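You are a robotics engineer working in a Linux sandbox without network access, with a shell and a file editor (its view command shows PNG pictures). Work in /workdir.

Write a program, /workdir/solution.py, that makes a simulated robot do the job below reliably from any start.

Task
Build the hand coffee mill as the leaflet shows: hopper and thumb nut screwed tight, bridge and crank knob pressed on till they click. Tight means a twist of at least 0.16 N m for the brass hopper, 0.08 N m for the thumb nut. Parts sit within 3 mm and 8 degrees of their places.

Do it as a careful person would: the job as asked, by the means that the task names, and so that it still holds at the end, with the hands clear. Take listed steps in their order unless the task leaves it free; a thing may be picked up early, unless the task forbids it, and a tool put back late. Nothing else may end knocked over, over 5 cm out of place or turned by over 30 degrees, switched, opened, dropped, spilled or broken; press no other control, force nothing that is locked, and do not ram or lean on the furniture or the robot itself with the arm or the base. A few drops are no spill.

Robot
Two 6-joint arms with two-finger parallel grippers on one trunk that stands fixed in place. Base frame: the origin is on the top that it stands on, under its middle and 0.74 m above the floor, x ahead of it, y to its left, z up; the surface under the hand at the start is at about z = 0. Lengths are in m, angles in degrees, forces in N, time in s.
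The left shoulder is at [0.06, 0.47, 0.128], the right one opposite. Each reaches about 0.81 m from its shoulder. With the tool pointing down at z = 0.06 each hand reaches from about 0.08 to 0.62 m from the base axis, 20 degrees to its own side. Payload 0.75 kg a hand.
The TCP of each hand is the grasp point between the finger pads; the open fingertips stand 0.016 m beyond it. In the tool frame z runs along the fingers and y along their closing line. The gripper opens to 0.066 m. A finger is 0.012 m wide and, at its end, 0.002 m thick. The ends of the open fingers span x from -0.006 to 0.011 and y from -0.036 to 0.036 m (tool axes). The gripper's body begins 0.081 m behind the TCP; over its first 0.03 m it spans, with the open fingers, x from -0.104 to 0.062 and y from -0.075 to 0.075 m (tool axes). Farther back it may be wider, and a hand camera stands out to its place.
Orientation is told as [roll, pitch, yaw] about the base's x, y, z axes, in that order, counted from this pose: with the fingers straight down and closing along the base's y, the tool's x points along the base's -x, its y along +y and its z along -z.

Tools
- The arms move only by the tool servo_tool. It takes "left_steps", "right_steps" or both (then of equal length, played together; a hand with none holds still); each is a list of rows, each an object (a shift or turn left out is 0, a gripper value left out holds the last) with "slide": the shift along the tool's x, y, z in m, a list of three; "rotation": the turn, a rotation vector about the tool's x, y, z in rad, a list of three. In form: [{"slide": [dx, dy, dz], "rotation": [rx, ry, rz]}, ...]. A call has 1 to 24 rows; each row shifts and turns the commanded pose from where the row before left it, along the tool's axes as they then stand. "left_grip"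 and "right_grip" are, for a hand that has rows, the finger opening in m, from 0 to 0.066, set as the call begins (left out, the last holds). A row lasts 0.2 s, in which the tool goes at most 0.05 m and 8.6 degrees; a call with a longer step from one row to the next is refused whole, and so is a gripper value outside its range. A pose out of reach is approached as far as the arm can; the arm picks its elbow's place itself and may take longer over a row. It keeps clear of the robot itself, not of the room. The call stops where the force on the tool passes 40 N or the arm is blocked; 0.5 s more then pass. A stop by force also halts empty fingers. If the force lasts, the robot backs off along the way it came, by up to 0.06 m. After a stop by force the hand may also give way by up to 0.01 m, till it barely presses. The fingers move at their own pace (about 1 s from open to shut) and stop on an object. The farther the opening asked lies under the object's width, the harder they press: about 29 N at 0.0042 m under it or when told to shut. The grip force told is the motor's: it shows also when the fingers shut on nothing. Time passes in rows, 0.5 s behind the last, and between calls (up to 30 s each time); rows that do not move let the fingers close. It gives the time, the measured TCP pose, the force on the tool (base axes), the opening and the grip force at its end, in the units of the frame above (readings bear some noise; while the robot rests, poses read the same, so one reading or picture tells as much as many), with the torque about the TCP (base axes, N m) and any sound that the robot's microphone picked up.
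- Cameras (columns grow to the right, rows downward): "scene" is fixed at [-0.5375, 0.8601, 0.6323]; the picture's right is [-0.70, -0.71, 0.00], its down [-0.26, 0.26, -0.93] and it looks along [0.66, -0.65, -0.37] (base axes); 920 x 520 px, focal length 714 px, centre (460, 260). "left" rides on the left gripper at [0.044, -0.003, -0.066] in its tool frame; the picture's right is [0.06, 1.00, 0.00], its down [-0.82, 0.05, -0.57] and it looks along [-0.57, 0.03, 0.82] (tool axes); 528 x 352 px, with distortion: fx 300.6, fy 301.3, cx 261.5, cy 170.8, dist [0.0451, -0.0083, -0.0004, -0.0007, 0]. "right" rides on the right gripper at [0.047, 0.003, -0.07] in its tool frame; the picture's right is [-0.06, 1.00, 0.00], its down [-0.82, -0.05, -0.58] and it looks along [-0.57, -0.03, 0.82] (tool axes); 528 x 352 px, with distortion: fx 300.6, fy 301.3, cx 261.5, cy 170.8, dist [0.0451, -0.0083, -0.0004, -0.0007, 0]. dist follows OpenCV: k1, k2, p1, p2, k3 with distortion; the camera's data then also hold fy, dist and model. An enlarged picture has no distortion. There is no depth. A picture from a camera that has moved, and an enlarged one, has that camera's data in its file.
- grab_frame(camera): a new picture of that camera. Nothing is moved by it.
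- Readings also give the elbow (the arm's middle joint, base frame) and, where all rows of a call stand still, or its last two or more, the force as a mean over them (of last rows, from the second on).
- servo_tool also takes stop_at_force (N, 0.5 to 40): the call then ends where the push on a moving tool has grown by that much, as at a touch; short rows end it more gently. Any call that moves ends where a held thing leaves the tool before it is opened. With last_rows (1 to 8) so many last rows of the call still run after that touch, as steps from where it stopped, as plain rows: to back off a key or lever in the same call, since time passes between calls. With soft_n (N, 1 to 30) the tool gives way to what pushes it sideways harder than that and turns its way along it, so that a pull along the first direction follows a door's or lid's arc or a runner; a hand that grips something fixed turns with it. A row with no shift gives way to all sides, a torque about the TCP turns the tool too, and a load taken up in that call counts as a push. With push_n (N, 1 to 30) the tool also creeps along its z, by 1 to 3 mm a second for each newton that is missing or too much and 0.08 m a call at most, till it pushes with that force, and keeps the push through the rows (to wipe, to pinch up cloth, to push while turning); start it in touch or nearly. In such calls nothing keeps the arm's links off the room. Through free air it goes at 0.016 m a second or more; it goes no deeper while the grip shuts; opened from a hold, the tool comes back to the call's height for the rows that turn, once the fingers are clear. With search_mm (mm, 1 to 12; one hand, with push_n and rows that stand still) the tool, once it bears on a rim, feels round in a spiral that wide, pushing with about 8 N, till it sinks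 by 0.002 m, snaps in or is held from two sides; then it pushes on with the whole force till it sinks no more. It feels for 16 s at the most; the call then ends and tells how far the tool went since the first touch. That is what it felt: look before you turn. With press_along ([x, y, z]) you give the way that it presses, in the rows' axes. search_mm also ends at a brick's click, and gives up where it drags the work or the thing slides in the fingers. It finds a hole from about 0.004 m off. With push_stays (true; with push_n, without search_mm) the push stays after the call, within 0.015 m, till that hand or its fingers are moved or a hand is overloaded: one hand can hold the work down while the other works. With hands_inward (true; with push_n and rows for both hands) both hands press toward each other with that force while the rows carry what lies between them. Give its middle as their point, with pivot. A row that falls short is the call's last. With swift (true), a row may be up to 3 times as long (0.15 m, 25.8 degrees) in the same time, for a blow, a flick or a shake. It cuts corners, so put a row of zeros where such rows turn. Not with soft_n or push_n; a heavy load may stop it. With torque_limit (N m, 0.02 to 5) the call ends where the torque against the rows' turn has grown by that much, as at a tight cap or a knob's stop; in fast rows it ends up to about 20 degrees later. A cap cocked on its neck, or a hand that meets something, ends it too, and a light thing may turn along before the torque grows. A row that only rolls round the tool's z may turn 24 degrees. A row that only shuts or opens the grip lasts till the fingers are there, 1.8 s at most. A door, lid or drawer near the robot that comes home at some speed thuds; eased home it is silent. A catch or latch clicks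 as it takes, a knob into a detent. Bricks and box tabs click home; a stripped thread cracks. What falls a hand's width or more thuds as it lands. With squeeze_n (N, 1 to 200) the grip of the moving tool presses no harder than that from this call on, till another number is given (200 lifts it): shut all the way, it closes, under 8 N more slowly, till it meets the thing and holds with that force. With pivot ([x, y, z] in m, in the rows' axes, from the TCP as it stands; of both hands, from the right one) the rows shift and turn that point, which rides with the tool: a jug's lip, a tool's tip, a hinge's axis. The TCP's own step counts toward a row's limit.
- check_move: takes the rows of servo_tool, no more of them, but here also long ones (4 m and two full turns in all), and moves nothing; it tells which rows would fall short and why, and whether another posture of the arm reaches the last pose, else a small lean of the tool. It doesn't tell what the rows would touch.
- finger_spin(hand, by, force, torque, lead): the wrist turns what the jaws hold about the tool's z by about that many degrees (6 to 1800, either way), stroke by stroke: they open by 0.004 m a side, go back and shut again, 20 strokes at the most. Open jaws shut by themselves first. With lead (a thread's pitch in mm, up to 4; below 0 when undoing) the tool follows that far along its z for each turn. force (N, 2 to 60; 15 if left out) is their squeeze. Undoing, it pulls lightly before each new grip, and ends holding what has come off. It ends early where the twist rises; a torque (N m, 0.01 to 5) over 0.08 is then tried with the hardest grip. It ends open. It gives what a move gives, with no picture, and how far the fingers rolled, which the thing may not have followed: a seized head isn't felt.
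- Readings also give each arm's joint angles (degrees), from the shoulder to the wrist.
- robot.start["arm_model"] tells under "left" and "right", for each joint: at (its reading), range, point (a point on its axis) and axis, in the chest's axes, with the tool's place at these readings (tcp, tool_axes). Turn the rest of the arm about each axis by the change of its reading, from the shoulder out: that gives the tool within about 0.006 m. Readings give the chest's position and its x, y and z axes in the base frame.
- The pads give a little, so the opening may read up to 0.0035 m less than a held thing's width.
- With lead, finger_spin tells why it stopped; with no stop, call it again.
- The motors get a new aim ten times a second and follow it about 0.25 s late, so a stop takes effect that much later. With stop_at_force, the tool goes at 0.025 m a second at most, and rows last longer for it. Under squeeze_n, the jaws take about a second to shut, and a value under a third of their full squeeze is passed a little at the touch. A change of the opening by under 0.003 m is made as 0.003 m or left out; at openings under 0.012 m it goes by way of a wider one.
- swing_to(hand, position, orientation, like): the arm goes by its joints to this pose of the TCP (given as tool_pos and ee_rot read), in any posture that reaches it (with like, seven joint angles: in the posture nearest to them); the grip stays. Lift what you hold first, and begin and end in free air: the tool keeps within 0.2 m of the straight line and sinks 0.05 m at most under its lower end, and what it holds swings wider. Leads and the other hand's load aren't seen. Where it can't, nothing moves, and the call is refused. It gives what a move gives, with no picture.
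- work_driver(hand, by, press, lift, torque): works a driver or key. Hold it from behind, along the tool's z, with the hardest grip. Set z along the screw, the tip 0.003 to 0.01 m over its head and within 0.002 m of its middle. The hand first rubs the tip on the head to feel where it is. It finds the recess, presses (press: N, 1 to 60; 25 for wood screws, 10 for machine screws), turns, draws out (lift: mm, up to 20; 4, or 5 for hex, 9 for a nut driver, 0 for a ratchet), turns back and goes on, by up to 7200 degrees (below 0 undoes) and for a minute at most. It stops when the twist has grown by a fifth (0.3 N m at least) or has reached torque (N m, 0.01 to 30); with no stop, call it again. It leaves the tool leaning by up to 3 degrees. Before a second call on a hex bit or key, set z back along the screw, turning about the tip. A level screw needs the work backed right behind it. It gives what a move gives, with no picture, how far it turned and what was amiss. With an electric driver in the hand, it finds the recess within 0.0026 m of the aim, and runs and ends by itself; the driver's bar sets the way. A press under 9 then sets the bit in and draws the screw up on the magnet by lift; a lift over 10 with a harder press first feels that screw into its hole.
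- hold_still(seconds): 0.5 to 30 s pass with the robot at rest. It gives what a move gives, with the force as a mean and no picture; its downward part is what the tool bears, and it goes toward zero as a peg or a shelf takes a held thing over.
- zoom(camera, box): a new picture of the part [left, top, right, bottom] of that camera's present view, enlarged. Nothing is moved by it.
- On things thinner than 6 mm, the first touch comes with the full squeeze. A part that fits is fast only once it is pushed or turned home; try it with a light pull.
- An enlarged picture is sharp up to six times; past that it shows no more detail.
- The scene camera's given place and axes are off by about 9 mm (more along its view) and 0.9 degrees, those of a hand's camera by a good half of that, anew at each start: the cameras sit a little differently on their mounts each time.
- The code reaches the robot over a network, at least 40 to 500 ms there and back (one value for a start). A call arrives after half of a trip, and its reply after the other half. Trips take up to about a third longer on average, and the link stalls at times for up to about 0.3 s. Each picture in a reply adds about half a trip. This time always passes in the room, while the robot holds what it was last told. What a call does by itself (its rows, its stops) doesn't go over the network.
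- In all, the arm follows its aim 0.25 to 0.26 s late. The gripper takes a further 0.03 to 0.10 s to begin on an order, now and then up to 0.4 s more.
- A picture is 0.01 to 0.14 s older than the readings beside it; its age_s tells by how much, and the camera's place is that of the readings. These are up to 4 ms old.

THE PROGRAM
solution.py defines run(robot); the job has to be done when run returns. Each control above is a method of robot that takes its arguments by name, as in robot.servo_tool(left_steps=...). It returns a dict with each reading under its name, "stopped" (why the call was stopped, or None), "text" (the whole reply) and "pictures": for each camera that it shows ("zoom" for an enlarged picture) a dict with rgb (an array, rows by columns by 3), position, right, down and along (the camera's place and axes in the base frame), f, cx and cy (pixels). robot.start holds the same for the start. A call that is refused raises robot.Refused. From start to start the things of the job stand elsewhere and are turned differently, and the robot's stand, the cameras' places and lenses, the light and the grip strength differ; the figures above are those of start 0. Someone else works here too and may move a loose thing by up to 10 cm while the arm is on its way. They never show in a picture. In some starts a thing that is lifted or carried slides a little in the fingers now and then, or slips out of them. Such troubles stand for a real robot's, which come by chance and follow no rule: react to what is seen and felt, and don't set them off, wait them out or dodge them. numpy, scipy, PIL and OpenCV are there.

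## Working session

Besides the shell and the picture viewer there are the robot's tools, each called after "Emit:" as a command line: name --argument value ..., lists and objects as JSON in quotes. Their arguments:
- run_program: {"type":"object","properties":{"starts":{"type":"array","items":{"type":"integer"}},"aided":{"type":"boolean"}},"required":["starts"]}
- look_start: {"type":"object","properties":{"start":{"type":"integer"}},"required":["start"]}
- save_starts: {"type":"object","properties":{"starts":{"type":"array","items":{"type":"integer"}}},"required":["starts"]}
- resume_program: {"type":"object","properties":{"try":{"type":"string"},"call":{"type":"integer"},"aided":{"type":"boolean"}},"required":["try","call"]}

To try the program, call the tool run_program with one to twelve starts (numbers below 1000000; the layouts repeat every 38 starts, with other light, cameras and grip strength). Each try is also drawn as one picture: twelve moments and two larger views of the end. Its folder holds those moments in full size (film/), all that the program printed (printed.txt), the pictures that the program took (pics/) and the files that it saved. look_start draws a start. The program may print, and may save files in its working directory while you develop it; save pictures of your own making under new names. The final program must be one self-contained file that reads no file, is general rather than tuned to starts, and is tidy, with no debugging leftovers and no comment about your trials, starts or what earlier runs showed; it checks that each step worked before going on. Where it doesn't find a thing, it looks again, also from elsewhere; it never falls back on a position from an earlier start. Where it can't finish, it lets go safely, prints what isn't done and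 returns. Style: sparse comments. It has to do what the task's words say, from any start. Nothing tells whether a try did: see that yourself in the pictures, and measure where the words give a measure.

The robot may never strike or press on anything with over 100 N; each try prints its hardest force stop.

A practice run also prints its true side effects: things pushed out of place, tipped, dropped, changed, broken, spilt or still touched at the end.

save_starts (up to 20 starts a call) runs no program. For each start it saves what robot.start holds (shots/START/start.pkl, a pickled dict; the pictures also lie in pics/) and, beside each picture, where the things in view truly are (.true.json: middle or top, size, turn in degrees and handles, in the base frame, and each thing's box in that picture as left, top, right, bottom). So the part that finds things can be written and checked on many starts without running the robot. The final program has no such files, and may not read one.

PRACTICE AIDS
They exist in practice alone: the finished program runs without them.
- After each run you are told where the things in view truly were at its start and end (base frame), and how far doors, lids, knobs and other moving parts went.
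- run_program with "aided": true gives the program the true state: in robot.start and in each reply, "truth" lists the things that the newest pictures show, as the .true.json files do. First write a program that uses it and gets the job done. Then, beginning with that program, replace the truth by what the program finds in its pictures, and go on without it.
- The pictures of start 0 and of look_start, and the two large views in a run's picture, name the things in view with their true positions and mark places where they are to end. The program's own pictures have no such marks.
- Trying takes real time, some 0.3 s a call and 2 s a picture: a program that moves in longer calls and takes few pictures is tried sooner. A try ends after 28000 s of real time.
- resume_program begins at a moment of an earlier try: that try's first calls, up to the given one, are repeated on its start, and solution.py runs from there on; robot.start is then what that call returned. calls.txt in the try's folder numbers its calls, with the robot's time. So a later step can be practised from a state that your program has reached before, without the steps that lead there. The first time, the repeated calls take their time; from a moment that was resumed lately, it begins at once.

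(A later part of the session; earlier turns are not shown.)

```bash
cd /workdir && cat src/p0_base.py src/p1_shape.py src/p2_parts.py
```

```text
"""Builds the hand coffee mill: every part is found and steered by fitting its outline in the hand cameras."""
from copy import copy
from functools import lru_cache
from itertools import product

import numpy as np
import cv2
from numpy.lib.stride_tricks import sliding_window_view
from scipy.spatial import ConvexHull
from scipy.spatial.transform import Rotation

MM = 1e-3
DEG = np.pi / 180
EX, EY, EZ = np.eye(3)


# ---------------------------------------------------------------- poses

def unit(v):
    v = np.asarray(v, float)
    return v / (np.linalg.norm(v, axis=-1, keepdims=True) + 1e-12)


def norm(v):
    return float(np.linalg.norm(v))


def wrap(angle, period=2 * np.pi):
    return (angle + period / 2) % period - period / 2


def rot(vector):
    return cv2.Rodrigues(np.asarray(vector, float))[0]


def rotvec(matrix):
    return Rotation.from_matrix(matrix[:3, :3]).as_rotvec()


def pose(p=(0, 0, 0), turn=None):
    T = np.eye(4)
    T[:3, 3] = p
    if turn is not None:
        turn = np.asarray(turn, float)
        T[:3, :3] = turn if turn.ndim == 2 else rot(turn)
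    return T


def inv(T):
    return pose(-T[:3, :3].T @ T[:3, 3], T[:3, :3].T)


def apply(T, points):
    return np.asarray(points) @ T[:3, :3].T + T[:3, 3]


def shifted(T, by):
    return pose(T[:3, 3] + by, T[:3, :3])


def nudged(T, step):
    """Shifts a pose and turns it about its own origin, both in the outer axes."""
    return pose(T[:3, 3] + step[:3], rot(step[3:]) @ T[:3, :3])


def gap_to(A, B):
    return np.r_[B[:3, 3] - A[:3, 3], rotvec(B[:3, :3] @ A[:3, :3].T)]


def squared_up(matrix):
    u, _, v = np.linalg.svd(np.asarray(matrix, float))
    return u @ v


def turn_between(a, b):
    axis = np.cross(unit(a), unit(b))
    return unit(axis) * np.arctan2(norm(axis), unit(a) @ unit(b))


def heading(v):
    return float(np.arctan2(v[1], v[0]))


def level(angle):
    return np.array([np.cos(angle), np.sin(angle), 0.0])


def tilt_of(T):
    return float(np.arccos(np.clip(T[2, 2], -1, 1)))


# ---------------------------------------------------------------- shapes

class Shape:
    """Solids that hide what lies behind them, and the edges that show in a picture. Built in mm."""

    def __init__(self):
        self.points, self.tangents, self.weights = np.zeros((0, 3)), np.zeros((0, 3)), np.zeros(0)
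        self.bands, self.walls, self.hulls = np.zeros((0, 6)), [], []
        self.corners = np.zeros((0, 3))

    def _add(self, points, tangents, weight):
        self.points = np.vstack([self.points, points * MM])
        self.tangents = np.vstack([self.tangents, tangents])
        self.weights = np.r_[self.weights, np.full(len(points), weight)]
        return self

    def circle(self, r, z, n=40, at=(0, 0), weight=1.0, arc=(0, 360)):
        a = (arc[0] + (np.arange(n) + 0.5) / n * (arc[1] - arc[0])) * DEG
        ring = np.c_[at[0] + r * np.cos(a), at[1] + r * np.sin(a), np.full(n, z)]
        return self._add(ring, np.c_[-np.sin(a), np.cos(a), np.zeros(n)], weight)

    def line(self, a, b, n=12, weight=1.0):
        a, b = np.array(a, float), np.array(b, float)
        s = (np.arange(n)[:, None] + 0.5) / n
        return self._add(a + s * (b - a), np.tile(unit(b - a), (n, 1)), weight)

    def loop(self, corners, n=12, weight=1.0):
        for a, b in zip(corners, corners[1:] + corners[:1]):
            self.line(a, b, n, weight)
        return self

    def wall(self, r0, z0, r1, z1, n=8, at=(0, 0), weight=1.0):
        """The two outlines of a round wall, which depend on where it is seen from."""
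        self.walls.append((np.array([r0, z0, r1, z1, *at]) * MM, n, weight))
        return self

    def lathe(self, profile, at=(0, 0)):
        p = np.array(profile, float)
        bands = np.c_[p, np.roll(p, -1, 0), np.tile(at, (len(p), 1))]
        self.bands = np.vstack([self.bands, bands[np.maximum(bands[:, 0], bands[:, 2]) > 0] * MM])
        r, a = p[:, 0].max(), np.arange(12) * np.pi / 6
        rims = [np.c_[at[0] + r * np.cos(a), at[1] + r * np.sin(a), np.full(12, z)] for z in (p[:, 1].min(), p[:, 1].max())]
        self.corners = np.vstack([self.corners, np.vstack(rims) * MM])
        return self

    def hull(self, corners):
        corners = np.array(corners, float) * MM
        self.hulls.append(np.unique(ConvexHull(corners).equations.round(9), axis=0))
        self.corners = np.vstack([self.corners, corners])
        return self

    def block(self, xs, ys, zs):
        return self.hull([(x, y, z) for x in xs for y in ys for z in zs])

    def turned(self, profile, unseen=(), walls=(), at=(0, 0)):
        """A round solid with a circle at each corner of its profile."""
        for k, (r, z) in enumerate(profile):
            if r > 0 and k not in unseen:
                self.circle(r, z, int(np.clip(3 * r, 14, 48)), at)
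        for k in walls:
            self.wall(*profile[k], *profile[k + 1], int(np.clip(0.7 * abs(profile[k + 1][1] - profile[k][1]), 4, 16)), at)
        return self.lathe(profile, at)

    def bare(self):
        edges = copy(self)
        edges.hulls = []
        return edges

    def edges(self, eye):
        points, tangents, weights = [self.points], [self.tangents], [self.weights]
        for (r0, z0, r1, z1, x, y), n, weight in self.walls:
            e = eye - (x, y, 0)
            cosine = (r0 + (r1 - r0) * (e[2] - z0) / (z1 - z0)) / (np.hypot(e[0], e[1]) + 1e-9)
            for side in (-1, 1):
                out = level(heading(e) + side * np.arccos(np.clip(cosine, -1, 1)))
                a, b = out * (r0 + 2e-5) + (x, y, z0), out * (r1 + 2e-5) + (x, y, z1)
                points.append(a + (np.arange(n)[:, None] + 0.5) / n * (b - a))
                tangents.append(np.tile(unit(b - a), (n, 1)))
                weights.append(np.full(n, weight if abs(cosine) < 0.98 else 0.0))
        return np.vstack(points), np.vstack(tangents), np.concatenate(weights)

    def hides(self, points, eye, skin=0.5 * MM):
        """Which of the points cannot be seen from the eye."""
        rays = eye - points
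        reach = np.linalg.norm(rays, axis=1)
        rays = rays / reach[:, None]
        hidden = np.zeros(len(points), bool)
        with np.errstate(divide='ignore', invalid='ignore'):
            for planes in self.hulls:
                rate = rays @ planes[:, :3].T
                t = -(points @ planes[:, :3].T + planes[:, 3]) / np.where(abs(rate) < 1e-9, 1e-9, rate)
                first = np.maximum(np.where(rate < 0, t, -1).max(1), 0)
                hidden |= np.minimum(np.where(rate >= 0, t, 9).min(1), reach) - first > skin
            if len(self.bands):
                r0, z0, r1, z1, x, y = self.bands.T
                px, py, pz = points[:, :1] - x, points[:, 1:2] - y, points[:, 2:] - z0
                dx, dy, dz = rays[:, :1], rays[:, 1:2], rays[:, 2:]
                flat = abs(z1 - z0) < 1e-7
                t = -pz / dz
                r = np.hypot(px + t * dx, py + t * dy)
                hit = flat & (t > skin) & (t < reach[:, None]) & ((r - r0) * (r - r1) < 0)
                slope = (r1 - r0) / np.where(flat, 1, z1 - z0)
                rim = r0 + slope * pz
                a = dx * dx + dy * dy - (slope * dz) ** 2
                b = px * dx + py * dy - rim * slope * dz
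                root = np.sqrt(b * b - a * (px * px + py * py - rim * rim))
                for t in ((-b + root) / a, (-b - root) / a):
                    z = pz + t * dz
                    hit |= ~flat & (t > skin) & (t < reach[:, None]) & (z * (z - z1 + z0) < 0)
                hidden |= hit.any(1)
        return hidden



# ---------------------------------------------------------------- the kit (mm, each part standing on z = 0)

def oblong(x, y, z):
    return [(-x, -y, z), (x, -y, z), (x, y, z), (-x, y, z)]


def hexagon(across, z):
    return [tuple(level((k + 0.5) * np.pi / 3) * across / np.sqrt(3) + z * EZ) for k in range(6)]


def case_shape(front=True):
    s = Shape()
    s.block((-61.5, 61.5), (-61.5, 61.5), (2, 14.2)).loop(oblong(61.5, 61.5, 14.3), 10).loop(oblong(61.5, 61.5, 2), 10, 0.6)
    s.block((-56, 56), (-56, 56), (56, 76)).loop(oblong(56, 56, 76), 16).loop(oblong(56, 56, 56), 10, 0.6)
    for x, y, _ in oblong(1, 1, 0):
        s.line((56 * x, 56 * y, 56), (56 * x, 56 * y, 76), 4).line((52 * x, 52 * y, 14), (52 * x, 52 * y, 56), 6)
    a, b, c, d = oblong(52, 52, 14.3)
    s.line(b, c, 10).line(c, d, 10).line(d, a, 10)
    if front:
        s.block((-52, -28.6), (-52, 52), (14, 56)).block((28.6, 52), (-52, 52), (14, 56)).block((-29, 29), (40, 52), (14, 56))
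        for x in (-1, 1):
            s.line((52 * x, -52, 14.3), (28.6 * x, -52, 14.3), 4).line((28.6 * x, -52, 14), (28.6 * x, -52, 56), 8)
    else:
        s.block((-52, 52), (-52, 52), (14, 56)).line(a, b, 10)
    collar = [(34, 76.05), (34, 80), (26.5, 80), (26.5, 90), (24.4, 90), (23.5, 89), (23.5, 80), (12.2, 80), (11.3, 79.1), (11.3, 76.05)]
    return s.turned(collar, (5, 8), (2,)).circle(4.25, 76.05, 14)


def drawer_shape():
    s, w, l, h, t = Shape(), 27.6, 45, 39.7, 3.1
    s.block((-w, t - w), (-l, l), (0, h)).block((w - t, w), (-l, l), (0, h)).block((-w, w), (-l, l), (0, 2))
    s.block((-w, w), (-l, t - l), (0, h)).block((-w, w), (l - t, l), (0, h))
    s.loop(oblong(w, l, h), 14).loop(oblong(w, l, 0), 14).loop(oblong(w - t, l - t, h), 14).loop(oblong(w - t, l - t, 2), 10, 0.5)
    for x, y, _ in oblong(w, l, 0):
        s.line((x, y, 0), (x, y, h), 8)
    rims = [[(8 * np.cos(a), y, 20 + 8 * np.sin(a)) for a in np.arange(12) * np.pi / 6] for y in (-64, -54)]
    return s.hull(rims[0] + rims[1]).loop(rims[0], 2).loop(rims[1], 2).line(rims[0][0], rims[1][0], 6).line(rims[0][6], rims[1][6], 6)


def spindle_shape():
    profile = [(0, 0), (3, 0), (4, 1), (4, 24.5), (7, 24.5), (7, 26.7), (4, 26.7), (4, 68), (4, 110.7), (3.4, 110.8),
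               (3.4, 118.8), (2.95, 118.9), (2.95, 127.4), (1.9, 129), (0, 129)]
    s = Shape().turned(profile, (7, 9, 10, 11, 12), (2, 4, 6, 7, 11, 12))
    return s.wall(3.8, 111, 3.8, 118, 5, weight=0.5)


def crank_shape():
    s = Shape().lathe([(3.7, 0), (10, 0), (10, 8), (3.7, 8)]).wall(10, 0, 10, 8, 5).loop(hexagon(7.2, 8), 3)
    s.block((9, 85), (-5.2, 5.2), (0.2, 6.8))
    for z in (0, 8):
        s.circle(10, z, 32, arc=(32, 328))
    for z in (0.2, 6.8):
        s.line((11, -5.2, z), (85, -5.2, z), 16).line((11, 5.2, z), (85, 5.2, z), 16).line((85, -5.2, z), (85, 5.2, z), 4)
    return s.turned([(0, 6.8), (4, 6.8), (4, 25), (2.8, 26), (0, 26)], (2,), (1,), (78, 0))


def bridge_shape():
    s = Shape().turned([(25.7, 0), (25.7, 6), (30, 6), (30, 14), (22, 14), (22, 0)], (1,), (0, 2))
    return s.turned([(14.6, 3), (14.6, 14), (12.1, 14), (11.3, 13.2), (11.3, 10), (4.7, 10), (4.7, 3)], (3, 6))


def board_shape():
    return Shape().block((-140, 140), (-130, 130), (0, 9)).loop(oblong(140, 130, 9), 40)


def leaflet_shape():
    s = Shape().block((0, 300), (-210, 210), (-3, 0)).line((0, -210, 0), (0, 210, 0), 60)
    return s.line((0, -210, 0), (80, -210, 0)).line((0, 210, 0), (80, 210, 0))


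class Kind:
    """A part: its outline, its bulk as rounded boxes (middle, half sizes, corner radius) and its height in the mill.

    A grip is (x, y, width, height of the fingertips, top of the gripped face, direction of the hand or None for any).
    The paint is a test of colour: weights for the logarithms of red, green and blue, and the least sum.
    """

    def __init__(self, name, shape, seat=0, paint=None, grips=(), bulk=None):
        self.name, self.shape, self.seat, self.paint, self.grips = name, shape, seat * MM, paint, grips
        low, high = shape.corners.min(0), shape.corners.max(0)
        self.middle, self.size, self.height, self.radius = (low + high) / 2, norm(high - low), high[2], -low[0]
        self.round = not shape.hulls
        r, h = self.radius / MM, self.height / MM / 2
        self.bulk = np.array(bulk or [(0, 0, h, r, r, h, r)], float) * MM


def round_part(profile, unseen=(), walls=(0,)):
    return Shape().turned(profile, unseen, walls)


def across(width, top, *tips):
    return [(0, 0, width, tip, top, None) for tip in tips]


RED, BLUE, BRASS = (1, -2, 1, 0.15), (-1, 0, 1, 0.15), (-1, 2, -1, 0.25)
WOOD, STEEL, DARK, LIGHT = (1, 0, -1, 0.35), (-1, 0, 1, -0.4), (0, -1, 0, -4.7), (0, 1, 0, 5.1)
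PLAIN_CASE = case_shape(False)
CASE = Kind('case', case_shape(), 0, None, across(53, 90, 81.5),
            [(0, 0, 7, 61.5, 61.5, 7, 0), (0, 0, 45, 56, 56, 31, 0), (0, 0, 83, 26.5, 26.5, 7, 26.5)])
DRAWER = Kind('drawer', drawer_shape(), 14, WOOD, [(0, y, 56, 20, 40, way) for y in (-28, -18) for way in (90, -90)],
              [(0, 0, 20, 28, 45, 20, 0), (0, -55, 20, 8, 10, 8, 0)])
BEARING = Kind('bearing', round_part([(4.9, 0), (11, 0), (11, 8), (4.9, 8), (4.3, 7.4), (4.3, 0.6)], (4, 5), (1,))
               .circle(9.2, 8, 28).circle(6.05, 8, 20).circle(9.2, 0, 28).circle(6.05, 0, 20), 76, RED, across(22, 8, 3))
SPINDLE = Kind('spindle', spindle_shape(), 59.5, STEEL, across(8, 110, 55, 75), [(0, 0, 64.5, 4, 4, 64.5, 4)])
CONE = Kind('cone burr', round_part([(14, 0), (14, 9), (12.1, 9), (8, 20), (4.3, 20), (4.3, 0)], (2,), (0, 2)), 86,
            STEEL, across(28, 9, 2.5))
RING = Kind('ring burr', round_part([(23, 0), (23, 26), (20, 26), (15, 0)]), 80, BLUE, across(46, 26, 16))
HOPPER = Kind('hopper', round_part([(30, 0), (30, 62), (27, 62), (27, 32.5), (19.3, 21), (26.6, 20), (26.6, 0)], (5,)), 80,
              BRASS, across(60, 62, 28, 38))
BRIDGE = Kind('bridge', bridge_shape(), 136, DARK, across(60, 14, 7.5))
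LID = Kind('lid', round_part([(30, 0), (30, 9), (28, 11), (4.5, 11), (4.5, 5.6), (26, 5.6), (26, 0)], (5,)), 150,
           WOOD, across(60, 9, 2.5))
SPACER = Kind('spacer', round_part([(5.15, 0), (9, 0), (9, 8), (5.15, 8), (4.35, 7.2), (4.35, 0.8)], (4, 5), (1,)), 161,
              LIGHT, across(18, 8, 2))
CRANK = Kind('crank', crank_shape(), 169, DARK,
             [(x, 0, 10.4, 1.8, 6.8, way) for x in (20, 35) for way in (0, 180)] + [(78, 0, 8, 11, 25, way) for way in (90, -90)],
             [(0, 0, 4, 10, 10, 4, 10), (47, 0, 3.5, 38, 5.2, 3.5, 0), (78, 0, 13, 4, 4, 13, 4)])
NUT = Kind('thumb nut', round_part([(4, 0), (11.75, 0), (11.75, 14.6), (0, 15), (0, 8), (3, 8)], (5,), (1,)), 178,
           BRASS, across(24, 14.6, 4))
KNOB = Kind('crank knob', round_part([(5, 0), (13.9, 0), (13.9, 25), (11.9, 30), (0, 32), (0, 20), (4, 20)], (2, 6), (1, 2)), 177,
            DARK, across(28, 25, 10))

SLAB, RAILS = (0, 0, 4.5, 140, 130, 4.5, 0), [(0, y, 12.5, 20, 3, 3.5, 0) for y in (30, 90)]
BURR_BOARD = Kind('burr board', board_shape(), bulk=[SLAB, (85, 85, 17.5, 10.5, 10.5, 17.5, 10.5)])
CRANK_BOARD = Kind('crank board', board_shape(), bulk=[SLAB, *RAILS])
LEAFLET = Kind('leaflet', leaflet_shape(), bulk=[(150, 0, -50, 150, 210, 50, 0)])
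LEAFLET_SLOPE = pose((0, 0, 3 * MM), -EY * 62 * DEG)
```

```bash
cd /workdir && cat src/p3_fit.py
```

```text
# ---------------------------------------------------------------- fitting a shape to pictures

SLIDE = 24


class View:
    """An undistorted picture, the camera's pose and what of the robot stands in the way."""

    def __init__(self, picture):
        self.rgb = picture['rgb']
        self.f, self.centre = picture['f'], np.array([picture['cx'], picture['cy']]) - 0.5
        self.size = np.array(self.rgb.shape[1::-1])
        self.told = pose(picture['position'], squared_up(np.c_[picture['right'], picture['down'], picture['along']]))
        self.camera, self.blockers, self.grains = self.told, [], {}
        self.tone = cv2.GaussianBlur(self.rgb.astype(np.float32), (0, 0), 0.7) + 25

    @property
    def eye(self):
        return self.camera[:3, 3]

    def local(self, points):
        return (np.asarray(points) - self.eye) @ self.camera[:3, :3]

    def pixels(self, points):
        points = self.local(points)
        return points[..., :2] / np.maximum(points[..., 2:], 1e-3) * self.f + self.centre

    def rays(self, pixels):
        xy = (np.asarray(pixels, float) - self.centre) / self.f
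        return unit(np.concatenate([xy, np.ones_like(xy[..., :1])], -1) @ self.camera[:3, :3].T)

    def at_height(self, pixels, z):
        rays = self.rays(pixels)
        return self.eye + rays * ((z - self.eye[2]) / np.minimum(rays[..., 2:], -0.02))

    def inside(self, pixels, margin=2):
        return ((pixels > margin) & (pixels < self.size - 1 - margin)).all(-1)

    def steps(self, pixels, normals, reach):
        """The change in tone along each normal from -reach to reach pixels, and the tone there."""
        along = np.arange(-reach - 1, reach + 2, dtype=np.float32)[None, :, None]
        line = pixels[:, None].astype(np.float32) + along * normals[:, None].astype(np.float32)
        aside = (normals[:, None, ::-1] * (1, -1)).astype(np.float32)
        tone = sum(cv2.remap(self.tone, line + k * aside, None, cv2.INTER_LINEAR, borderMode=cv2.BORDER_REPLICATE)
                   for k in (-2.5, -1.25, 0, 1.25, 2.5)) / 5
        change = (tone[:, 2:] - tone[:, :-2]) / 2
        grey = change.mean(2, keepdims=True)
        return np.sqrt(grey[..., 0] ** 2 + 2 * ((change - grey) ** 2).mean(2)), tone[:, 1:-1].mean(2)

    def grain(self, pitch):
        """The direction of the edges, doubled and weighed by how clear they are, in cells of so many pixels."""
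        if pitch not in self.grains:
            soft = np.log(cv2.GaussianBlur(self.tone, (0, 0), 0.35 * pitch))
            small = cv2.resize(soft, None, fx=1 / pitch, fy=1 / pitch, interpolation=cv2.INTER_AREA)
            gx, gy = (cv2.Sobel(small, cv2.CV_32F, *d, ksize=3, scale=0.125) for d in ((1, 0), (0, 1)))
            xx, xy, yy = (gx * gx).mean(2), (gx * gy).mean(2), (gy * gy).mean(2)
            size = np.sqrt(xx + yy)
            worth = clarity(0.7 * size) * size / np.maximum(cv2.dilate(size, np.ones((3, 3))), 1e-6) / (xx + yy + 1e-9)
            self.grains[pitch] = [np.pad(a * worth, SLIDE + 2) for a in (xx - yy, 2 * xy)]
        return self.grains[pitch]


def outline(view, shape, T, blockers=()):
    """The visible edge points of a shape: places, pixels, normals in the picture, weights and indices."""
    eye = apply(inv(T), view.eye)
    local, tangents, weights = shape.edges(eye)
    points = apply(T, local)
    pixels = view.pixels(points)
    keep = np.flatnonzero((weights > 0) & (view.local(points)[:, 2] > 0.01) & view.inside(pixels, 3))
    keep = keep[~shape.hides(local[keep], eye)]
    for other, where in [*view.blockers, *blockers]:
        back = inv(where)
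        keep = keep[~other.hides(apply(back, points[keep]), apply(back, view.eye))]
    points, pixels = points[keep], pixels[keep]
    way = unit(view.pixels(points + 1e-4 * tangents[keep] @ T[:3, :3].T) - pixels)
    return points, pixels, way[:, ::-1] * (1, -1), weights[keep], keep


def clarity(strength):
    return strength ** 2 / (strength ** 2 + 0.022 ** 2)


def nearest_edges(view, pixels, normals, spread):
    """For each point the likeliest edge along its normal: its distance in pixels and how much it counts."""
    reach = int(np.clip(2.5 * spread, 3, 60))
    s, tone = view.steps(pixels, normals, reach)
    peak = (s[:, 1:-1] >= s[:, :-2]) & (s[:, 1:-1] > s[:, 2:])
    mid = (s / tone)[:, 1:-1]
    away = np.arange(1 - reach, reach)
    worth = peak * clarity(mid) * (mid / (mid.max(1, keepdims=True) + 1e-9)) ** 0.3 * np.exp(-0.5 * (away / spread) ** 2)
    rows, best = np.arange(len(s)), worth.argmax(1)
    a, b, c = s[rows, best], s[rows, best + 1], s[rows, best + 2]
    return away[best] + np.clip(0.5 * (a - c) / (a - 2 * b + c - 1e-9), -0.5, 0.5), (clarity(mid) * peak)[rows, best]


def pixel_rates(view, points, normals, origin):
    """How far each point moves along its normal for a shift of the shape and a turn about its origin."""
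    local = view.local(points)
    shift = view.f / local[:, 2:] * np.c_[normals, -(normals * local[:, :2]).sum(1) / local[:, 2]] @ view.camera[:3, :3].T
    return np.c_[shift, np.cross(points - origin, shift)]


def stiffness(shift, turn):
    return np.diag(1 / np.r_[np.broadcast_to(shift, 3), np.broadcast_to(turn, 3)] ** 2)


class Fit:
    def __init__(self, T, score, count, firmness):
        self.T, self.score, self.count, self.firmness = T, score, count, firmness


def refine(views, shape, T, prior, blockers=(), spreads=(6, 4, 3, 2, 1.5, 1.2), around=None):
    """Moves the pose till the shape's edges lie on the pictures' edges; the prior ties it to where it is expected."""
    around = T if around is None else around
    score, count, H = 0.0, 0, np.zeros((6, 6))
    for spread in spreads:
        rates, misses, counts, weights = [], [], [], []
        for view in views:
            points, pixels, normals, weight, _ = outline(view, shape, T, blockers)
            if len(points):
                miss, clear = nearest_edges(view, pixels, normals, spread)
                rates.append(pixel_rates(view, points, normals, T[:3, 3]))
                misses.append(miss)
                counts.append(clear * weight)
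                weights.append(weight)
        if not rates:
            return Fit(T, 0.0, 0, H)
        J, miss, worth = np.vstack(rates), np.concatenate(misses), np.concatenate(counts)
        pull, step = gap_to(T, around), np.zeros(6)
        for _ in range(4):
            w = worth / (1 + ((miss - J @ step) / (0.6 * spread)) ** 2) ** 2 / (0.7 + 0.5 * spread) ** 2
            H = (J.T * w) @ J
            step = np.linalg.solve(H + prior, J.T @ (w * miss) + prior @ pull)
        T = nudged(T, step)
        count = len(miss)
        score = float(worth @ np.exp(-0.5 * (miss - J @ step) ** 2) / np.concatenate(weights).sum())
    return Fit(T, score, count, H)


def slide_search(view, shape, T, reach, blockers=(), keep=3, same_height=False, finest=1.5):
    """The poses, shifted across the picture by up to so many pixels, at which most edges are met."""
    points, pixels, normals, weights, _ = outline(view, shape, T, blockers)
    if len(pixels) < 12:
        return []
    pitch = max(finest, np.ceil(2 * reach / SLIDE) / 2)
    radius = max(int(reach / pitch), 1)
    u, v = (np.round((pixels + 0.5) / pitch - 0.5).astype(int) + SLIDE + 2 - radius).T
    cos2, sin2 = (sliding_window_view(a, (2 * radius + 1,) * 2)[v, u] for a in view.grain(pitch))
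    nx, ny = normals.T.astype(np.float32)[..., None, None]
    total = np.tensordot(weights.astype(np.float32), np.maximum(cos2 * (nx * nx - ny * ny) + sin2 * (2 * nx * ny), 0) ** 2, 1)
    away = np.arange(-radius, radius + 1)
    total = cv2.GaussianBlur(total, (0, 0), 0.6) * (1 - 0.1 * (away ** 2 + away[:, None] ** 2) / radius ** 2)
    rows, cols = np.nonzero(total >= cv2.dilate(total, np.ones((5, 5))))
    anchor, found = points.mean(0), []
    for k in np.argsort(-total[rows, cols])[:keep]:
        pixel = view.pixels(anchor) + pitch * np.array([away[cols[k]], away[rows[k]]])
        there = view.at_height(pixel, anchor[2]) if same_height else view.eye + view.rays(pixel) * norm(anchor - view.eye)
        found.append((float(total[rows[k], cols[k]] / weights.sum()), shifted(T, there - anchor)))
    return found


def match(view, shape, T, prior, reach, blockers=(), depths=None):
    """The best fit within reach of the expected pose: at its height, or else at these shares of its distance."""
    ray = apply(T, shape.corners.mean(0)) - view.eye
    pixels = min(reach * view.f / norm(ray), 170)
    starts = [T] + [start for depth in depths or (1,)
                    for _, start in slide_search(view, shape, shifted(T, (depth - 1) * ray), pixels, blockers, 2, not depths)]
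    fits = [refine([view], shape, start, prior, blockers, (10, 8, 6, 4, 3, 2, 1.5, 1.2)[0 if depths else 2:]) for start in starts]
    return max(fits, key=lambda fit: fit.score * min(fit.count, 40))
```

```bash
cd /workdir && cat src/p4_arm.py
```

```text
# ---------------------------------------------------------------- one arm

FINGERS_DOWN = np.diag([-1.0, 1.0, -1.0])
OPEN = 0.066
TIP = 0.016
SAG = np.array([0, 2.5, 1.95, 6.4, 2.05, 0]) * DEG
PLAY = np.array([0.25, 0.12, 0.1, 0.12, 0.06, 0.32]) * DEG
LOADED_PLAY = np.array([0, 1.2, 1.1, 0, 0, 0]) * DEG
JITTER = np.array([0.07, 0.12, 0.22, 0.2, 0.25, 0.2]) * DEG
GAIN = np.array([43, 265, 227, 10.4, 37, 10.4])
ERROR_SIZES = np.r_[np.array([1.5, 1.2, 1.2, 4, 4, 4]) * DEG, [4 * MM] * 3, [0.45 * DEG] * 3, np.array([1.0, 1.5, 2.0, 2.0]) * DEG]


class Trouble(Exception):
    pass


def hand_turn(facing, lean=0.0):
    """The tool's axes: the camera looks toward `facing`, and the fingers lean that way from straight down."""
    return rot(EZ * facing) @ rot(-EY * lean) @ FINGERS_DOWN


class Arm:
    """Kinematics and motion. Poses are true ones: the errors learnt from pictures are taken into account."""

    def __init__(self, robot, side):
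        self.robot, self.side = robot, side
        self.sign = 1 if side == 'left' else -1
        start, used = robot.start, [0, 1, 3, 4, 5, 6]
        model = start['arm_model'][side]
        chest = pose(start['chest position'], squared_up(np.transpose(start['chest axes'])))
        self.q0 = np.array(model['at'])[used] * DEG
        self.limits = np.array(model['range'])[used] * DEG
        self.pivots = apply(chest, np.array(model['point'])[used])
        self.axes = unit(np.array(model['axis'])[used]) @ chest[:3, :3].T
        self.home = chest @ pose(model['tcp'], squared_up(np.transpose(model['tool_axes'])))
        self.shoulder = self.pivots[1]
        picture = start['pictures'][side]
        self.told_mount = inv(self.home) @ View(picture).told
        self.lens = picture['f'], np.array([picture['cx'], picture['cy']]), np.array(picture['rgb'].shape[1::-1])
        self.errors = np.zeros(16)
        self.q, self.gap, self.force, self.reply = self.q0.copy(), start[side + '_finger_gap'], np.zeros(3), start
        self.lag = np.zeros(6)
        self.drift = np.zeros((6, 2))
        self.drift_doubt = np.tile(np.diag([0.25, 0.1]) ** 2 * DEG ** 2, (6, 1, 1))
        self.aim = self.chain(self.q - SAG * self.load(self.q))[0]
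        self.held, self.lost = None, False

    def chain(self, q):
        R, t = np.eye(3), np.zeros(3)
        axes, pivots = np.empty((6, 3)), np.empty((6, 3))
        for j in range(6):
            axes[j], pivots[j] = R @ self.axes[j], R @ self.pivots[j] + t
            R = R @ rot(self.axes[j] * (q[j] - self.q0[j]))
            t = pivots[j] - R @ self.pivots[j]
        T = pose(t, R) @ self.home
        return T, np.vstack([np.cross(axes, T[:3, 3] - pivots).T, axes.T]), pivots

    def load(self, q):
        T, J, _ = self.chain(q)
        return J.T @ np.r_[-EZ, 0.1 * T[1, 2], -0.1 * T[0, 2], 0]

    def bend(self, q):
        return self.errors[:6] + np.r_[0, self.errors[12:], 0] * self.load(q)

    def tool(self, q=None):
        q = self.q if q is None else q
        return self.chain(q + self.bend(q))[0]

    @property
    def mount(self):
        return self.told_mount @ pose(self.errors[6:9], self.errors[9:12])

    def invert(self, T, q):
        q = q.copy()
        for _ in range(25):
            now, J, _ = self.chain(q)
            miss = gap_to(now, T)
            if abs(miss).max() < 1e-6:
                return q
            step = np.linalg.solve(J.T @ J + 1e-7 * np.eye(6), J.T @ miss)
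            q += step / max(1, abs(step).max() / 0.5)
        return None

    def solve(self, T, near=None):
        """The motor angles for a true pose, or None."""
        if near is None:
            wrist = T[:3, 3] - 0.2 * T[:3, 2] - self.shoulder
            if norm(wrist) > 0.6:
                return None
            near = np.array([0, 0, 100, 0, 75, 0]) * DEG
            near[0] = wrap(self.q0[0] + self.axes[0, 2] * (heading(wrist) - heading(self.pivots[4] - self.shoulder)))
            seed = self.chain(near)[0]
            near[5] = rotvec(seed.T[:3, :3] @ rot(turn_between(T[:3, 2], seed[:3, 2])) @ T[:3, :3])[2] * (self.axes[5] @ self.home[:3, 2])
            q = self.solve(T, near)
            if q is not None and q[4] + self.errors[4] < 0:
                q = self.solve(T, np.r_[q[:3], q[3] + np.pi, -q[4] - 2 * self.errors[4], q[5] + np.pi])
            return None if q is None else wrap(q)
        q = self.invert(T, near + self.bend(near))
        return None if q is None else q - self.bend(q - self.errors[:6])

    def room(self, q):
        """The least angle left to a joint's end or to a stretched or flipped posture."""
        if q is None:
            return -1.0
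        return float(min((q - self.limits[:, 0]).min(), (self.limits[:, 1] - q).min(), q[2] - 27 * DEG, 156 * DEG - q[2], q[4] - 12 * DEG))

    def read(self, reply):
        side = self.side
        if side + '_tool_pos' in reply:
            turn = Rotation.from_euler('xyz', reply[side + '_ee_rot'], degrees=True).as_matrix() @ FINGERS_DOWN
            q = np.array(reply[side + '_joint angles'])[[0, 1, 3, 4, 5, 6]] * DEG
            fine = self.invert(pose(reply[side + '_tool_pos'], turn), q)
            self.q = fine if fine is not None and abs(fine - q).max() < DEG else q
            self.gap, self.force, self.reply = reply[side + '_finger_gap'], np.array(reply[side + '_ft_force']), reply

    def aim_for(self, q, lag, force=None):
        """What to command for the motors to rest at q, pushing with a force."""
        push = 0 if force is None else self.chain(q)[1][:3].T @ force / GAIN
        load = self.load(q)
        return q - SAG * load - self.drift[:, 0] + (PLAY + LOADED_PLAY * abs(load) + self.drift[:, 1]) * lag + push

    def send(self, aims, grip=None, **options):
        """Plays commanded joint angles, one a row. Returns why the arm stopped, if it did."""
        rows = []
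        for q in aims:
            T = self.chain(q)[0]
            first, gap = self.aim, gap_to(self.aim, T)
            parts = int(max(norm(gap[:3]) / 0.048, norm(gap[3:]) / (8.3 * DEG))) + 1
            for k in range(1, parts + 1):
                goal = nudged(first, gap * k / parts)
                step, self.aim = inv(self.aim) @ goal, goal
                rows.append({'slide': step[:3, 3].tolist(), 'rotation': rotvec(step).tolist()})
        if grip is not None:
            options[self.side + '_grip'] = float(np.clip(grip, 0, OPEN))
        rows = rows or [{'slide': [0.0, 0.0, 0.0]}]
        for first in range(0, len(rows), 24):
            reply = self.robot.servo_tool(**{self.side + '_steps': rows[first:first + 24]}, **options)
            options.pop(self.side + '_grip', None)
            self.read(reply)
            if reply['stopped'] or 'short' in reply['text']:
                self.resync()
                return reply['stopped'] or 'fell short'
        return None

    def resync(self):
        self.aim, self.lag, self.lost = self.chain(self.q)[0], np.zeros(6), True

    def play(self, path, grip=None, learn=True, force=None, **options):
        """Follows motor angles, leading each joint by its friction, and then takes the lead off so that it rests."""
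        aims, before, start = [], self.q, self.q
        for q in path:
            self.lag = np.clip(self.lag + (q - before) / (0.03 * DEG), -1, 1)
            aims.append(self.aim_for(q, self.lag, force))
            before = q
        lag, self.lag = self.lag, np.zeros(6)
        stop = self.send(aims + aims[-1:] * 2 + [self.aim_for(before, self.lag, force)], grip, **options)
        if learn and not stop and force is None:
            self.learn(start, before, lag)
        return stop

    def learn(self, start, goal, lag):
        """Updates each joint's sag and friction from where it came to rest."""
        miss = self.q - goal
        if self.lost or abs(miss).max() > 1.4 * DEG:
            self.aim, self.lost = self.chain(self.aim_for(self.q, 0))[0], False
            return
        stirred = np.maximum(abs(goal - start), abs(self.q - start)) > 0.1 * DEG
        for j in np.flatnonzero(stirred & (abs(lag) > 0.99)):
            doubt = self.drift_doubt[j] + np.diag([0.04 * DEG + min(0.01 * abs(goal - start).max(), 0.12 * DEG), 0.015 * DEG]) ** 2
            h = np.array([1, -lag[j]])
            gain = doubt @ h / (h @ doubt @ h + JITTER[j] ** 2)
            self.drift[j] += gain * miss[j]
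            self.drift_doubt[j] = doubt - np.outer(gain, h @ doubt)

    @staticmethod
    def timing(rows):
        n = int(np.ceil(rows + min(2.0, 1.5 * rows)))
        speed = np.minimum(np.minimum(np.arange(n) + 0.5, n - 0.5 - np.arange(n)), 2.5)
        return np.cumsum(speed) / speed.sum()

    def straight(self, T, speed=0.1, start=None):
        q = self.q if start is None else start
        first = self.tool(q)
        gap, path = gap_to(first, T), []
        for s in self.timing(max(norm(gap[:3]) / (0.2 * speed), norm(gap[3:]) / (6.5 * DEG), 0.01)):
            q = self.solve(nudged(first, gap * s), q)
            if self.room(q) < -8 * DEG or (q < self.limits[:, 0]).any() or (q > self.limits[:, 1]).any():
                raise Trouble('a pose is out of reach of the %s arm' % self.side)
            path.append(q)
        return path

    def move(self, T, speed=0.1, grip=None, **options):
        return self.play(self.straight(T, speed), grip, **options)

    def settle(self, T, within=0.4 * MM, tries=6):
        """Corrects the rest position till the fingertips are that close to the pose."""
        for _ in range(tries):
            if self.miss(T) < within:
                break
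            if self.play(self.straight(T, 0.05)):
                break
        return self.miss(T)

    def miss(self, T):
        gap = gap_to(self.tool(), T)
        return max(norm(gap[:3] * (1, 1, 0.6)), 0.06 * norm(gap[3:]))

    def grip(self, opening, **options):
        return self.send([], opening, **options)

    def look(self, target=None, size=None):
        """A picture that just holds a ball of that size at the target; else the whole view."""
        f, centre, full = self.lens
        box = np.r_[0, 0, full]
        if target is not None:
            p = apply(inv(self.tool() @ self.mount), target)
            half = np.clip(f * size / 2 / max(p[2], 0.02), full[1] / 12, full[1] / 2) * np.array([full[0] / full[1], 1])
            middle = np.clip(centre + f * p[:2] / max(p[2], 0.02), half, full - half)
            box = np.r_[middle - half, middle + half]
        return self.snap(box)

    def snap(self, box):
        view = View(self.robot.zoom(camera=self.side, box=[int(round(v)) for v in box])['pictures']['zoom'])
        q = self.invert(view.told @ inv(self.told_mount), self.q)
        if q is not None and abs(q - self.q).max() < 2 * DEG:
            self.q = q
        view.arm, view.q, view.tool, view.camera = self, self.q, self.tool(), self.camera()
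        view.blockers = [(finger_shape(round(self.gap / MM, 1)), view.tool)]
        return view

    def camera(self, q=None):
        return self.tool(q) @ self.mount

    def pose_to_see(self, target, facing, lean, distance):
        turn = hand_turn(facing, lean)
        eye = np.asarray(target) - turn @ self.mount[:3, 2] * distance
        return pose(eye - turn @ self.mount[:3, 3], turn)
```

```bash
cd /workdir && cat src/p5_calib.py src/p6_room.py src/p6a_find.py
```

```text
# ---------------------------------------------------------------- learning the arms' errors

def skew(v):
    return np.array([[0, -v[2], v[1]], [v[2], 0, -v[0]], [-v[1], v[0], 0]])


class Calibration:
    """Joint, bending and camera errors of both arms, fitted to sightings of the case and of the fingertips."""

    def __init__(self, arms):
        self.arms, self.sightings, self.tips, self.stands = arms, [], {}, []

    @property
    def case(self):
        x, y, yaw = self.stands[-1]
        return pose((x, y, 0), EZ * yaw)

    def new_stand(self, T):
        self.stands.append(np.array([T[0, 3], T[1, 3], heading(T[:3, 0])]))

    def add(self, view, fit):
        self.sightings.append((view.arm, view.q, *self.in_camera(view, fit, 0.35 * MM, 0.15 * DEG), len(self.stands) - 1))
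        self.solve()

    def add_tips(self, view, fit):
        self.tips[view.arm] = self.in_camera(view, fit, 0.15 * MM, 0.15 * DEG)
        self.solve()

    @staticmethod
    def in_camera(view, fit, shift, turn):
        axes = np.kron(np.eye(2), view.camera[:3, :3])
        doubt = np.linalg.inv(axes.T @ fit.firmness @ axes + stiffness(0.02, 0.2)) + np.linalg.inv(stiffness(shift, turn))
        return inv(view.camera) @ fit.T, np.linalg.inv(doubt)

    def solve(self):
        for _ in range(4):
            n = 32 + 3 * len(self.stands)
            H, g = np.eye(n) * 1e-2, np.zeros(n)
            for k, arm in enumerate(self.arms):
                own = np.arange(16 * k, 16 * k + 16)
                H[own, own] += ERROR_SIZES ** -2
                g[own] -= arm.errors / ERROR_SIZES ** 2
                if arm in self.tips:
                    seen, firmness = self.tips[arm]
                    J = np.block([[np.eye(3), -skew(seen[:3, 3])], [np.zeros((3, 3)), np.eye(3)]])
                    miss = gap_to(seen, inv(arm.mount))
                    H[np.ix_(own[6:12], own[6:12])] += J.T @ firmness @ J
                    g[own[6:12]] += J.T @ firmness @ miss
            for arm, q, seen, firmness, stand in self.sightings:
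                tool, rates, _ = arm.chain(q + arm.bend(q))
                camera = tool @ arm.mount
                back, where = camera[:3, :3].T, camera @ seen
                rates[:3] += np.cross(rates[3:].T, where[:3, 3] - tool[:3, 3]).T
                J, k = np.zeros((6, n)), 16 * self.arms.index(arm)
                J[:, k:k + 6] = np.vstack([back @ rates[:3], back @ rates[3:]])
                J[:, k + 6:k + 12] = np.block([[np.eye(3), -skew(seen[:3, 3])], [np.zeros((3, 3)), np.eye(3)]])
                J[:, k + 12:k + 16] = J[:, k + 1:k + 5] * arm.load(q)[1:5]
                J[:3, 32 + 3 * stand:34 + 3 * stand], J[3:, 34 + 3 * stand] = -back[:, :2], -back[:, 2]
                x, y, yaw = self.stands[stand]
                miss = gap_to(seen, inv(camera) @ pose((x, y, 0), EZ * yaw))
                miss[3:] -= back[:, 2] * np.round(miss[3:] @ back[:, 2] / (np.pi / 2)) * np.pi / 2
                weight = firmness / (1 + miss @ firmness @ miss / 60) if len(self.sightings) > 12 else firmness
                H += J.T @ weight @ J
                g += J.T @ weight @ miss
            step = np.linalg.solve(H, g)
            for k, arm in enumerate(self.arms):
                arm.errors = arm.errors + step[16 * k:16 * k + 16]
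            self.stands = list(np.array(self.stands).reshape(-1, 3) + step[32:].reshape(-1, 3))



# ---------------------------------------------------------------- keeping clear

FINGER = np.array([(16, -6, 11, 0, 3), (-10, -10.5, 14, 0, 14), (-40, -21, 20, 5, 28), (-81, -21, 20, 5, 42)], float)
HAND_BODY = ([(x, y, -96, 15) for x in (-20, 0, 20) for y in range(-60, 61, 20)] + [(47, 0, -76, 16), (47, 0, -96, 16)]
             + [(x, y, -97, 16) for x in (-42, -66, -90) for y in (-20, 0, 20)]
             + [(0, y, -130, 40) for y in (-25, 25)] + [(-70, 0, -130, 40), (0, 0, -170, 42), (0, 0, -205, 42)])


@lru_cache(64)
def hand_balls(gap_mm):
    balls = list(HAND_BODY)
    for z in (16, 11, 5, -2, -10, -20, -30, -42, -56, -70):
        x0, x1, y0, y1 = (np.interp(-z, -FINGER[:, 0], FINGER[:, k]) for k in range(1, 5))
        balls += [(x, s * (gap_mm / 2 + y), z, 0) for x in np.linspace(x0, x1, 4) for y in (y0, y1) for s in (-1, 1)]
    return np.array(balls) * MM


@lru_cache(64)
def finger_shape(gap_mm):
    shape = Shape()
    for side in (-1, 1):
        def at(x, y, z):
            return x, side * (gap_mm / 2 + y), z
        a, b, b2, c, d = at(-0.94, -0.15, 15.65), at(8.92, 0, 15.9), at(8.92, 1.55, 15.9), at(-10.24, 2.46, -10), at(13.9, 13.57, -10)
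        shape.line(a, c, 16).line(a, b, 10).line(b, b2, 1).line(b2, d, 16)
        shape.hull([at(x, y, 16.2) for x in (-1.2, 9.2) for y in (-0.2, 2)]
                   + [at(x, y, z) for z, x0, x1, y0, y1 in FINGER[1:3] for x in (x0, x1) for y in (y0, y1)])
    return shape


class Thing:
    def __init__(self, kind, T):
        self.kind, self.T = kind, T

    @property
    def middle(self):
        return apply(self.T, self.kind.middle)


class Space:
    """Rounded boxes, and how near balls come to them."""

    def __init__(self, solids):
        backs = np.array([inv(T @ pose(box[:3])) for T, box in solids])
        self.turns, self.shifts = backs[:, :3, :3].transpose(0, 2, 1), backs[:, None, :3, 3]
        boxes = np.array([box for _, box in solids])[:, None]
        self.core, self.corner = boxes[..., 3:6] - boxes[..., 6:] * (1, 1, 0), boxes[..., 6]

    def distances(self, points):
        x, y, z = np.moveaxis(abs(points @ self.turns + self.shifts) - self.core, 2, 0)
        side = np.hypot(np.maximum(x, 0), np.maximum(y, 0)) + np.minimum(np.maximum(x, y), 0) - self.corner
        return (np.hypot(np.maximum(side, 0), np.maximum(z, 0)) + np.minimum(np.maximum(side, z), 0)).min(0)

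    def clearance(self, balls):
        return float((self.distances(balls[:, :3]) - balls[:, 3]).min())


def placed(T, balls):
    return np.c_[apply(T, balls[:, :3]), balls[:, 3]]


def arm_balls(arm, q, gap=None, held=None):
    """Balls round the fingers, the hand, the forearm and what is held."""
    tool, _, pivots = arm.chain(q + arm.bend(q))
    forearm = pivots[2] + np.linspace(0, 0.8, 5)[:, None] * (pivots[4] - pivots[2])
    balls = [placed(tool, hand_balls(round((arm.gap if gap is None else gap) / MM))), np.c_[forearm, (0.055, 0.045, 0.04, 0.04, 0.04)]]
    if held is not None:
        corners = apply(tool @ held.T, held.kind.shape.corners)
        balls.append(np.c_[corners, np.zeros(len(corners))])
    return np.vstack(balls)


def tucked(arm, q, floor, outer):
    """The posture with the hand raised to a height and the wrist drawn into easy reach."""
    T = arm.tool(q)
    wrist = T[:3, 3] - 0.2 * T[:3, 2] - arm.shoulder
    rise = max(floor - T[2, 3], 0)
    out = np.hypot(wrist[0], wrist[1])
    limit = np.sqrt(max(0.57 ** 2 - (wrist[2] + rise) ** 2, 0.04))
    return arm.solve(shifted(T, np.r_[wrist[:2] * (np.clip(out, 0.3, min(outer, limit)) / out - 1), rise]), q)


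def sweep(arm, a, b):
    A, B = arm.tool(a), arm.tool(b)
    rows = max(norm(B[:3, 3] - A[:3, 3]) / 0.036, abs(b - a).max() / (7 * DEG), norm(gap_to(A, B)[3:]) / (7 * DEG), 0.01)
    return [a + s * (b - a) for s in arm.timing(rows)]


def route(arm, space, goal, margin=0.02):
    """Motor angles, one set a row, that lead to the goal clear of everything; or None."""
    ends = [(arm.tool(q)[:3, 3], space.clearance(arm_balls(arm, q, held=arm.held)) - 2 * MM) for q in (arm.q, goal)]

    def clear(q):
        tip = arm.tool(q)[:3, 3]
        need = min(margin, *(room + 0.15 * norm(tip - end) for end, room in ends))
        return space.clearance(arm_balls(arm, q, held=arm.held)) > need

    def detours():
        yield []
        for floor in (0.08, 0.12, 0.16, 0.2, 0.24, 0.29):
            for outer in (0.6, 0.45, 0.35):
                first, last = tucked(arm, arm.q, floor, outer), tucked(arm, goal, floor, outer)
                yield from ([first], [last], [first, last])
        chance = np.random.default_rng(0)
        for _ in range(150):
            yield [tucked(arm, q + chance.normal(0, 0.2, 6), chance.uniform(0.05, 0.3), 0.6) for q in (arm.q, goal)]

    for vias in detours():
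        if all(arm.room(q) > 0 for q in vias):
            stops = [arm.q] + vias + [goal]
            path = [q for a, b in zip(stops, stops[1:]) for q in sweep(arm, a, b)]
            if all(clear(q) for q in path[2::4] + path):
                return path
    return None


# ---------------------------------------------------------------- finding things on the table

FLAT = stiffness((0.02, 0.02, 1.5 * MM), (0.5 * DEG, 0.5 * DEG, 10 * DEG))
FREE = stiffness(0.01, 10 * DEG)
WIDE = (10, 8, 6, 4, 3, 2, 1.5, 1.2)


def unhidden(view, points, blockers=()):
    seen = view.inside(view.pixels(points)) & (view.local(points)[:, 2] > 0.01)
    for shape, where in [*view.blockers, *blockers]:
        back = inv(where)
        seen[seen] = ~shape.hides(apply(back, points[seen]), apply(back, view.eye))
    return seen


def tones(view, points):
    u, v = np.clip(view.pixels(points).round().astype(int), 0, view.size - 1).T
    return view.tone[v, u]


def find_patch(views, rim, inward, xs, ys):
    """Where a flat outline is greyer inside than the wood round it: the contrast and the pose."""
    grid = np.dstack(np.meshgrid(*[np.arange(-150, 150) * 5 * MM] * 2, [0], indexing='ij')).reshape(-1, 3)
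    total, count = np.zeros(len(grid)), np.zeros(len(grid))
    for view in views:
        seen = unhidden(view, grid)
        tone = tones(view, grid[seen])
        total[seen] += np.log(tone[:, 2] / tone[:, 0])
        count[seen] += 1
    grey = np.where(count > 0, total / np.maximum(count, 1), np.nan).reshape(300, 300)
    middles = np.array(list(product(np.arange(*xs, 4 * MM), np.arange(*ys, 4 * MM))))
    found = []
    for yaw in np.arange(-24, 25, 2) * DEG:
        turn = rot(EZ * yaw)[:2, :2].T
        a, b = (np.round((middles[:, None] + (rim + k * inward) @ turn) / (5 * MM)).astype(int) + 150 for k in (6 * MM, -6 * MM))
        contrast = np.nan_to_num(np.clip(grey[a[..., 0], a[..., 1]] - grey[b[..., 0], b[..., 1]], -0.25, 0.25)).mean(1)
        found.append((contrast.max(), pose((*middles[contrast.argmax()], 0), EZ * yaw)))
    return max(found, key=lambda item: item[0])


def find_board(views, kind, side):
    shape = kind.shape
    inward = np.cross(EZ, shape.tangents)[::2, :2]
    contrast, T = find_patch(views, shape.points[::2, :2], inward, (0.24, 0.48), sorted((0.17 * side, 0.4 * side)))
    return Thing(kind, refine(views, shape, T, FLAT, (), WIDE).T) if contrast > 0.08 else None


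def find_leaflet(views, beyond):
    foot = np.c_[np.zeros(40), np.linspace(-0.2, 0.2, 40)]
    contrast, T = find_patch(views, foot, EX[:2], (beyond, 0.62), (-0.28, -0.279))
    return Thing(LEAFLET, T @ LEAFLET_SLOPE) if contrast > 0.05 else None


def spots(view):
    """Places on the table round which edges run in more than one direction."""
    cos2, sin2 = (a[SLIDE + 2:-SLIDE - 2, SLIDE + 2:-SLIDE - 2] for a in view.grain(2))
    size = np.hypot(cos2, sin2)
    cos2, sin2, size = (cv2.GaussianBlur(a * size ** 6, (0, 0), 6) for a in (cos2, sin2, size))
    busy = size - np.hypot(cos2, sin2)
    rows, cols = np.nonzero((busy >= cv2.dilate(busy, np.ones((21, 21)))) & (busy > 0.025))
    return view.at_height(2 * np.c_[cols, rows] + 0.5, 0.012)


def stances(kind, rolls):
    """The ways a part may stand, lean or lie, with its middle over the origin."""
    for roll in rolls:
        if kind.round and roll < 0:
            continue
        step = 360 if kind.round and roll % 180 == 0 else 30 if kind.size < 0.095 else 8
        for yaw in range(0, 360, step):
            turn = rot(EZ * yaw * DEG) @ rot(EX * roll * DEG)
            yield pose((0, 0, 0.006 - ((kind.shape.corners - kind.middle) @ turn[2]).min()), turn) @ pose(-kind.middle)


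def likeness(view, kind, T):
    """Whether the part's colour shows inside its outline, times the share of it that is in view."""
    points = apply(T, kind.shape.points[::3])
    middle = points.mean(0)
    tone = np.log(tones(view, np.vstack([middle + (points - middle) * k for k in (0.92, 0.72)])))
    share = np.mean(tone @ kind.paint[:3] > kind.paint[3])
    return unhidden(view, points).mean() * min(0.55 + 2.5 * share, 1)


def evidence(view, shape, T, blockers=()):
    """How well clear edges bear out the outline on all its sides."""
    _, pixels, normals, weights, _ = outline(view, shape, T, blockers)
    if len(pixels) < 12:
        return 0.0
    miss, clear = nearest_edges(view, pixels, normals, 1.5)
    hits = clear ** 3 * np.exp(-0.5 * (miss / 1.3) ** 2)
    x, y = (pixels - pixels.mean(0)).T
    sides = ((np.arctan2(y, x) + np.pi) / (np.pi / 4)).astype(int)
    shares = [np.average(hits[sides == side], weights=weights[sides == side]) for side in set(sides)]
    return float(np.exp(np.log(np.add(shares, 0.03)).mean()))


def best_fits(kind, searches, rolls, blockers, keep=8):
    """The likeliest poses of a part round the given (view, place, reach), each with its rating."""
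    found = []
    for view, place, reach in searches:
        pixels = reach * view.f / norm(place - view.eye)
        found += [(score, view, there) for T in stances(kind, rolls)
                  for score, there in slide_search(view, kind.shape, shifted(T, place), pixels, keep=1, same_height=True)]
    found = sorted(found, key=lambda item: -item[0])[:40 * keep]
    found.sort(key=lambda item: -item[0] * likeness(item[1], kind, item[2]))
    rated, tried = [], []
    for _, view, T in found:
        middle = apply(T, kind.middle)
        if len(tried) < keep * min(len(searches), 3) and sum(norm(middle - other) < 0.03 for other in tried) < keep:
            tried.append(middle)
            T = refine([view], kind.shape, T, FREE, blockers, WIDE).T
            rated.append((evidence(view, kind.shape, T, blockers) * likeness(view, kind, T), T))
    return sorted(rated, key=lambda item: -item[0])


def find_part(views, kind, rolls, space):
    """Searches the busy spots that no other thing explains."""
    reach, searches = min(0.45 * kind.size, 0.045) + 0.008, []
    for view in views:
        places, done = spots(view), []
        for place in places[unhidden(view, places)]:
            sight = place + np.arange(0, 0.4, 0.015)[:, None] * (view.eye - place)
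            if space.distances(sight).min() > 4 * MM and all(norm(place - other) > 0.5 * reach for other in done):
                done.append(place)
                searches.append((view, place * (1, 1, 0), reach))
    return best_fits(kind, searches, rolls, ())
```

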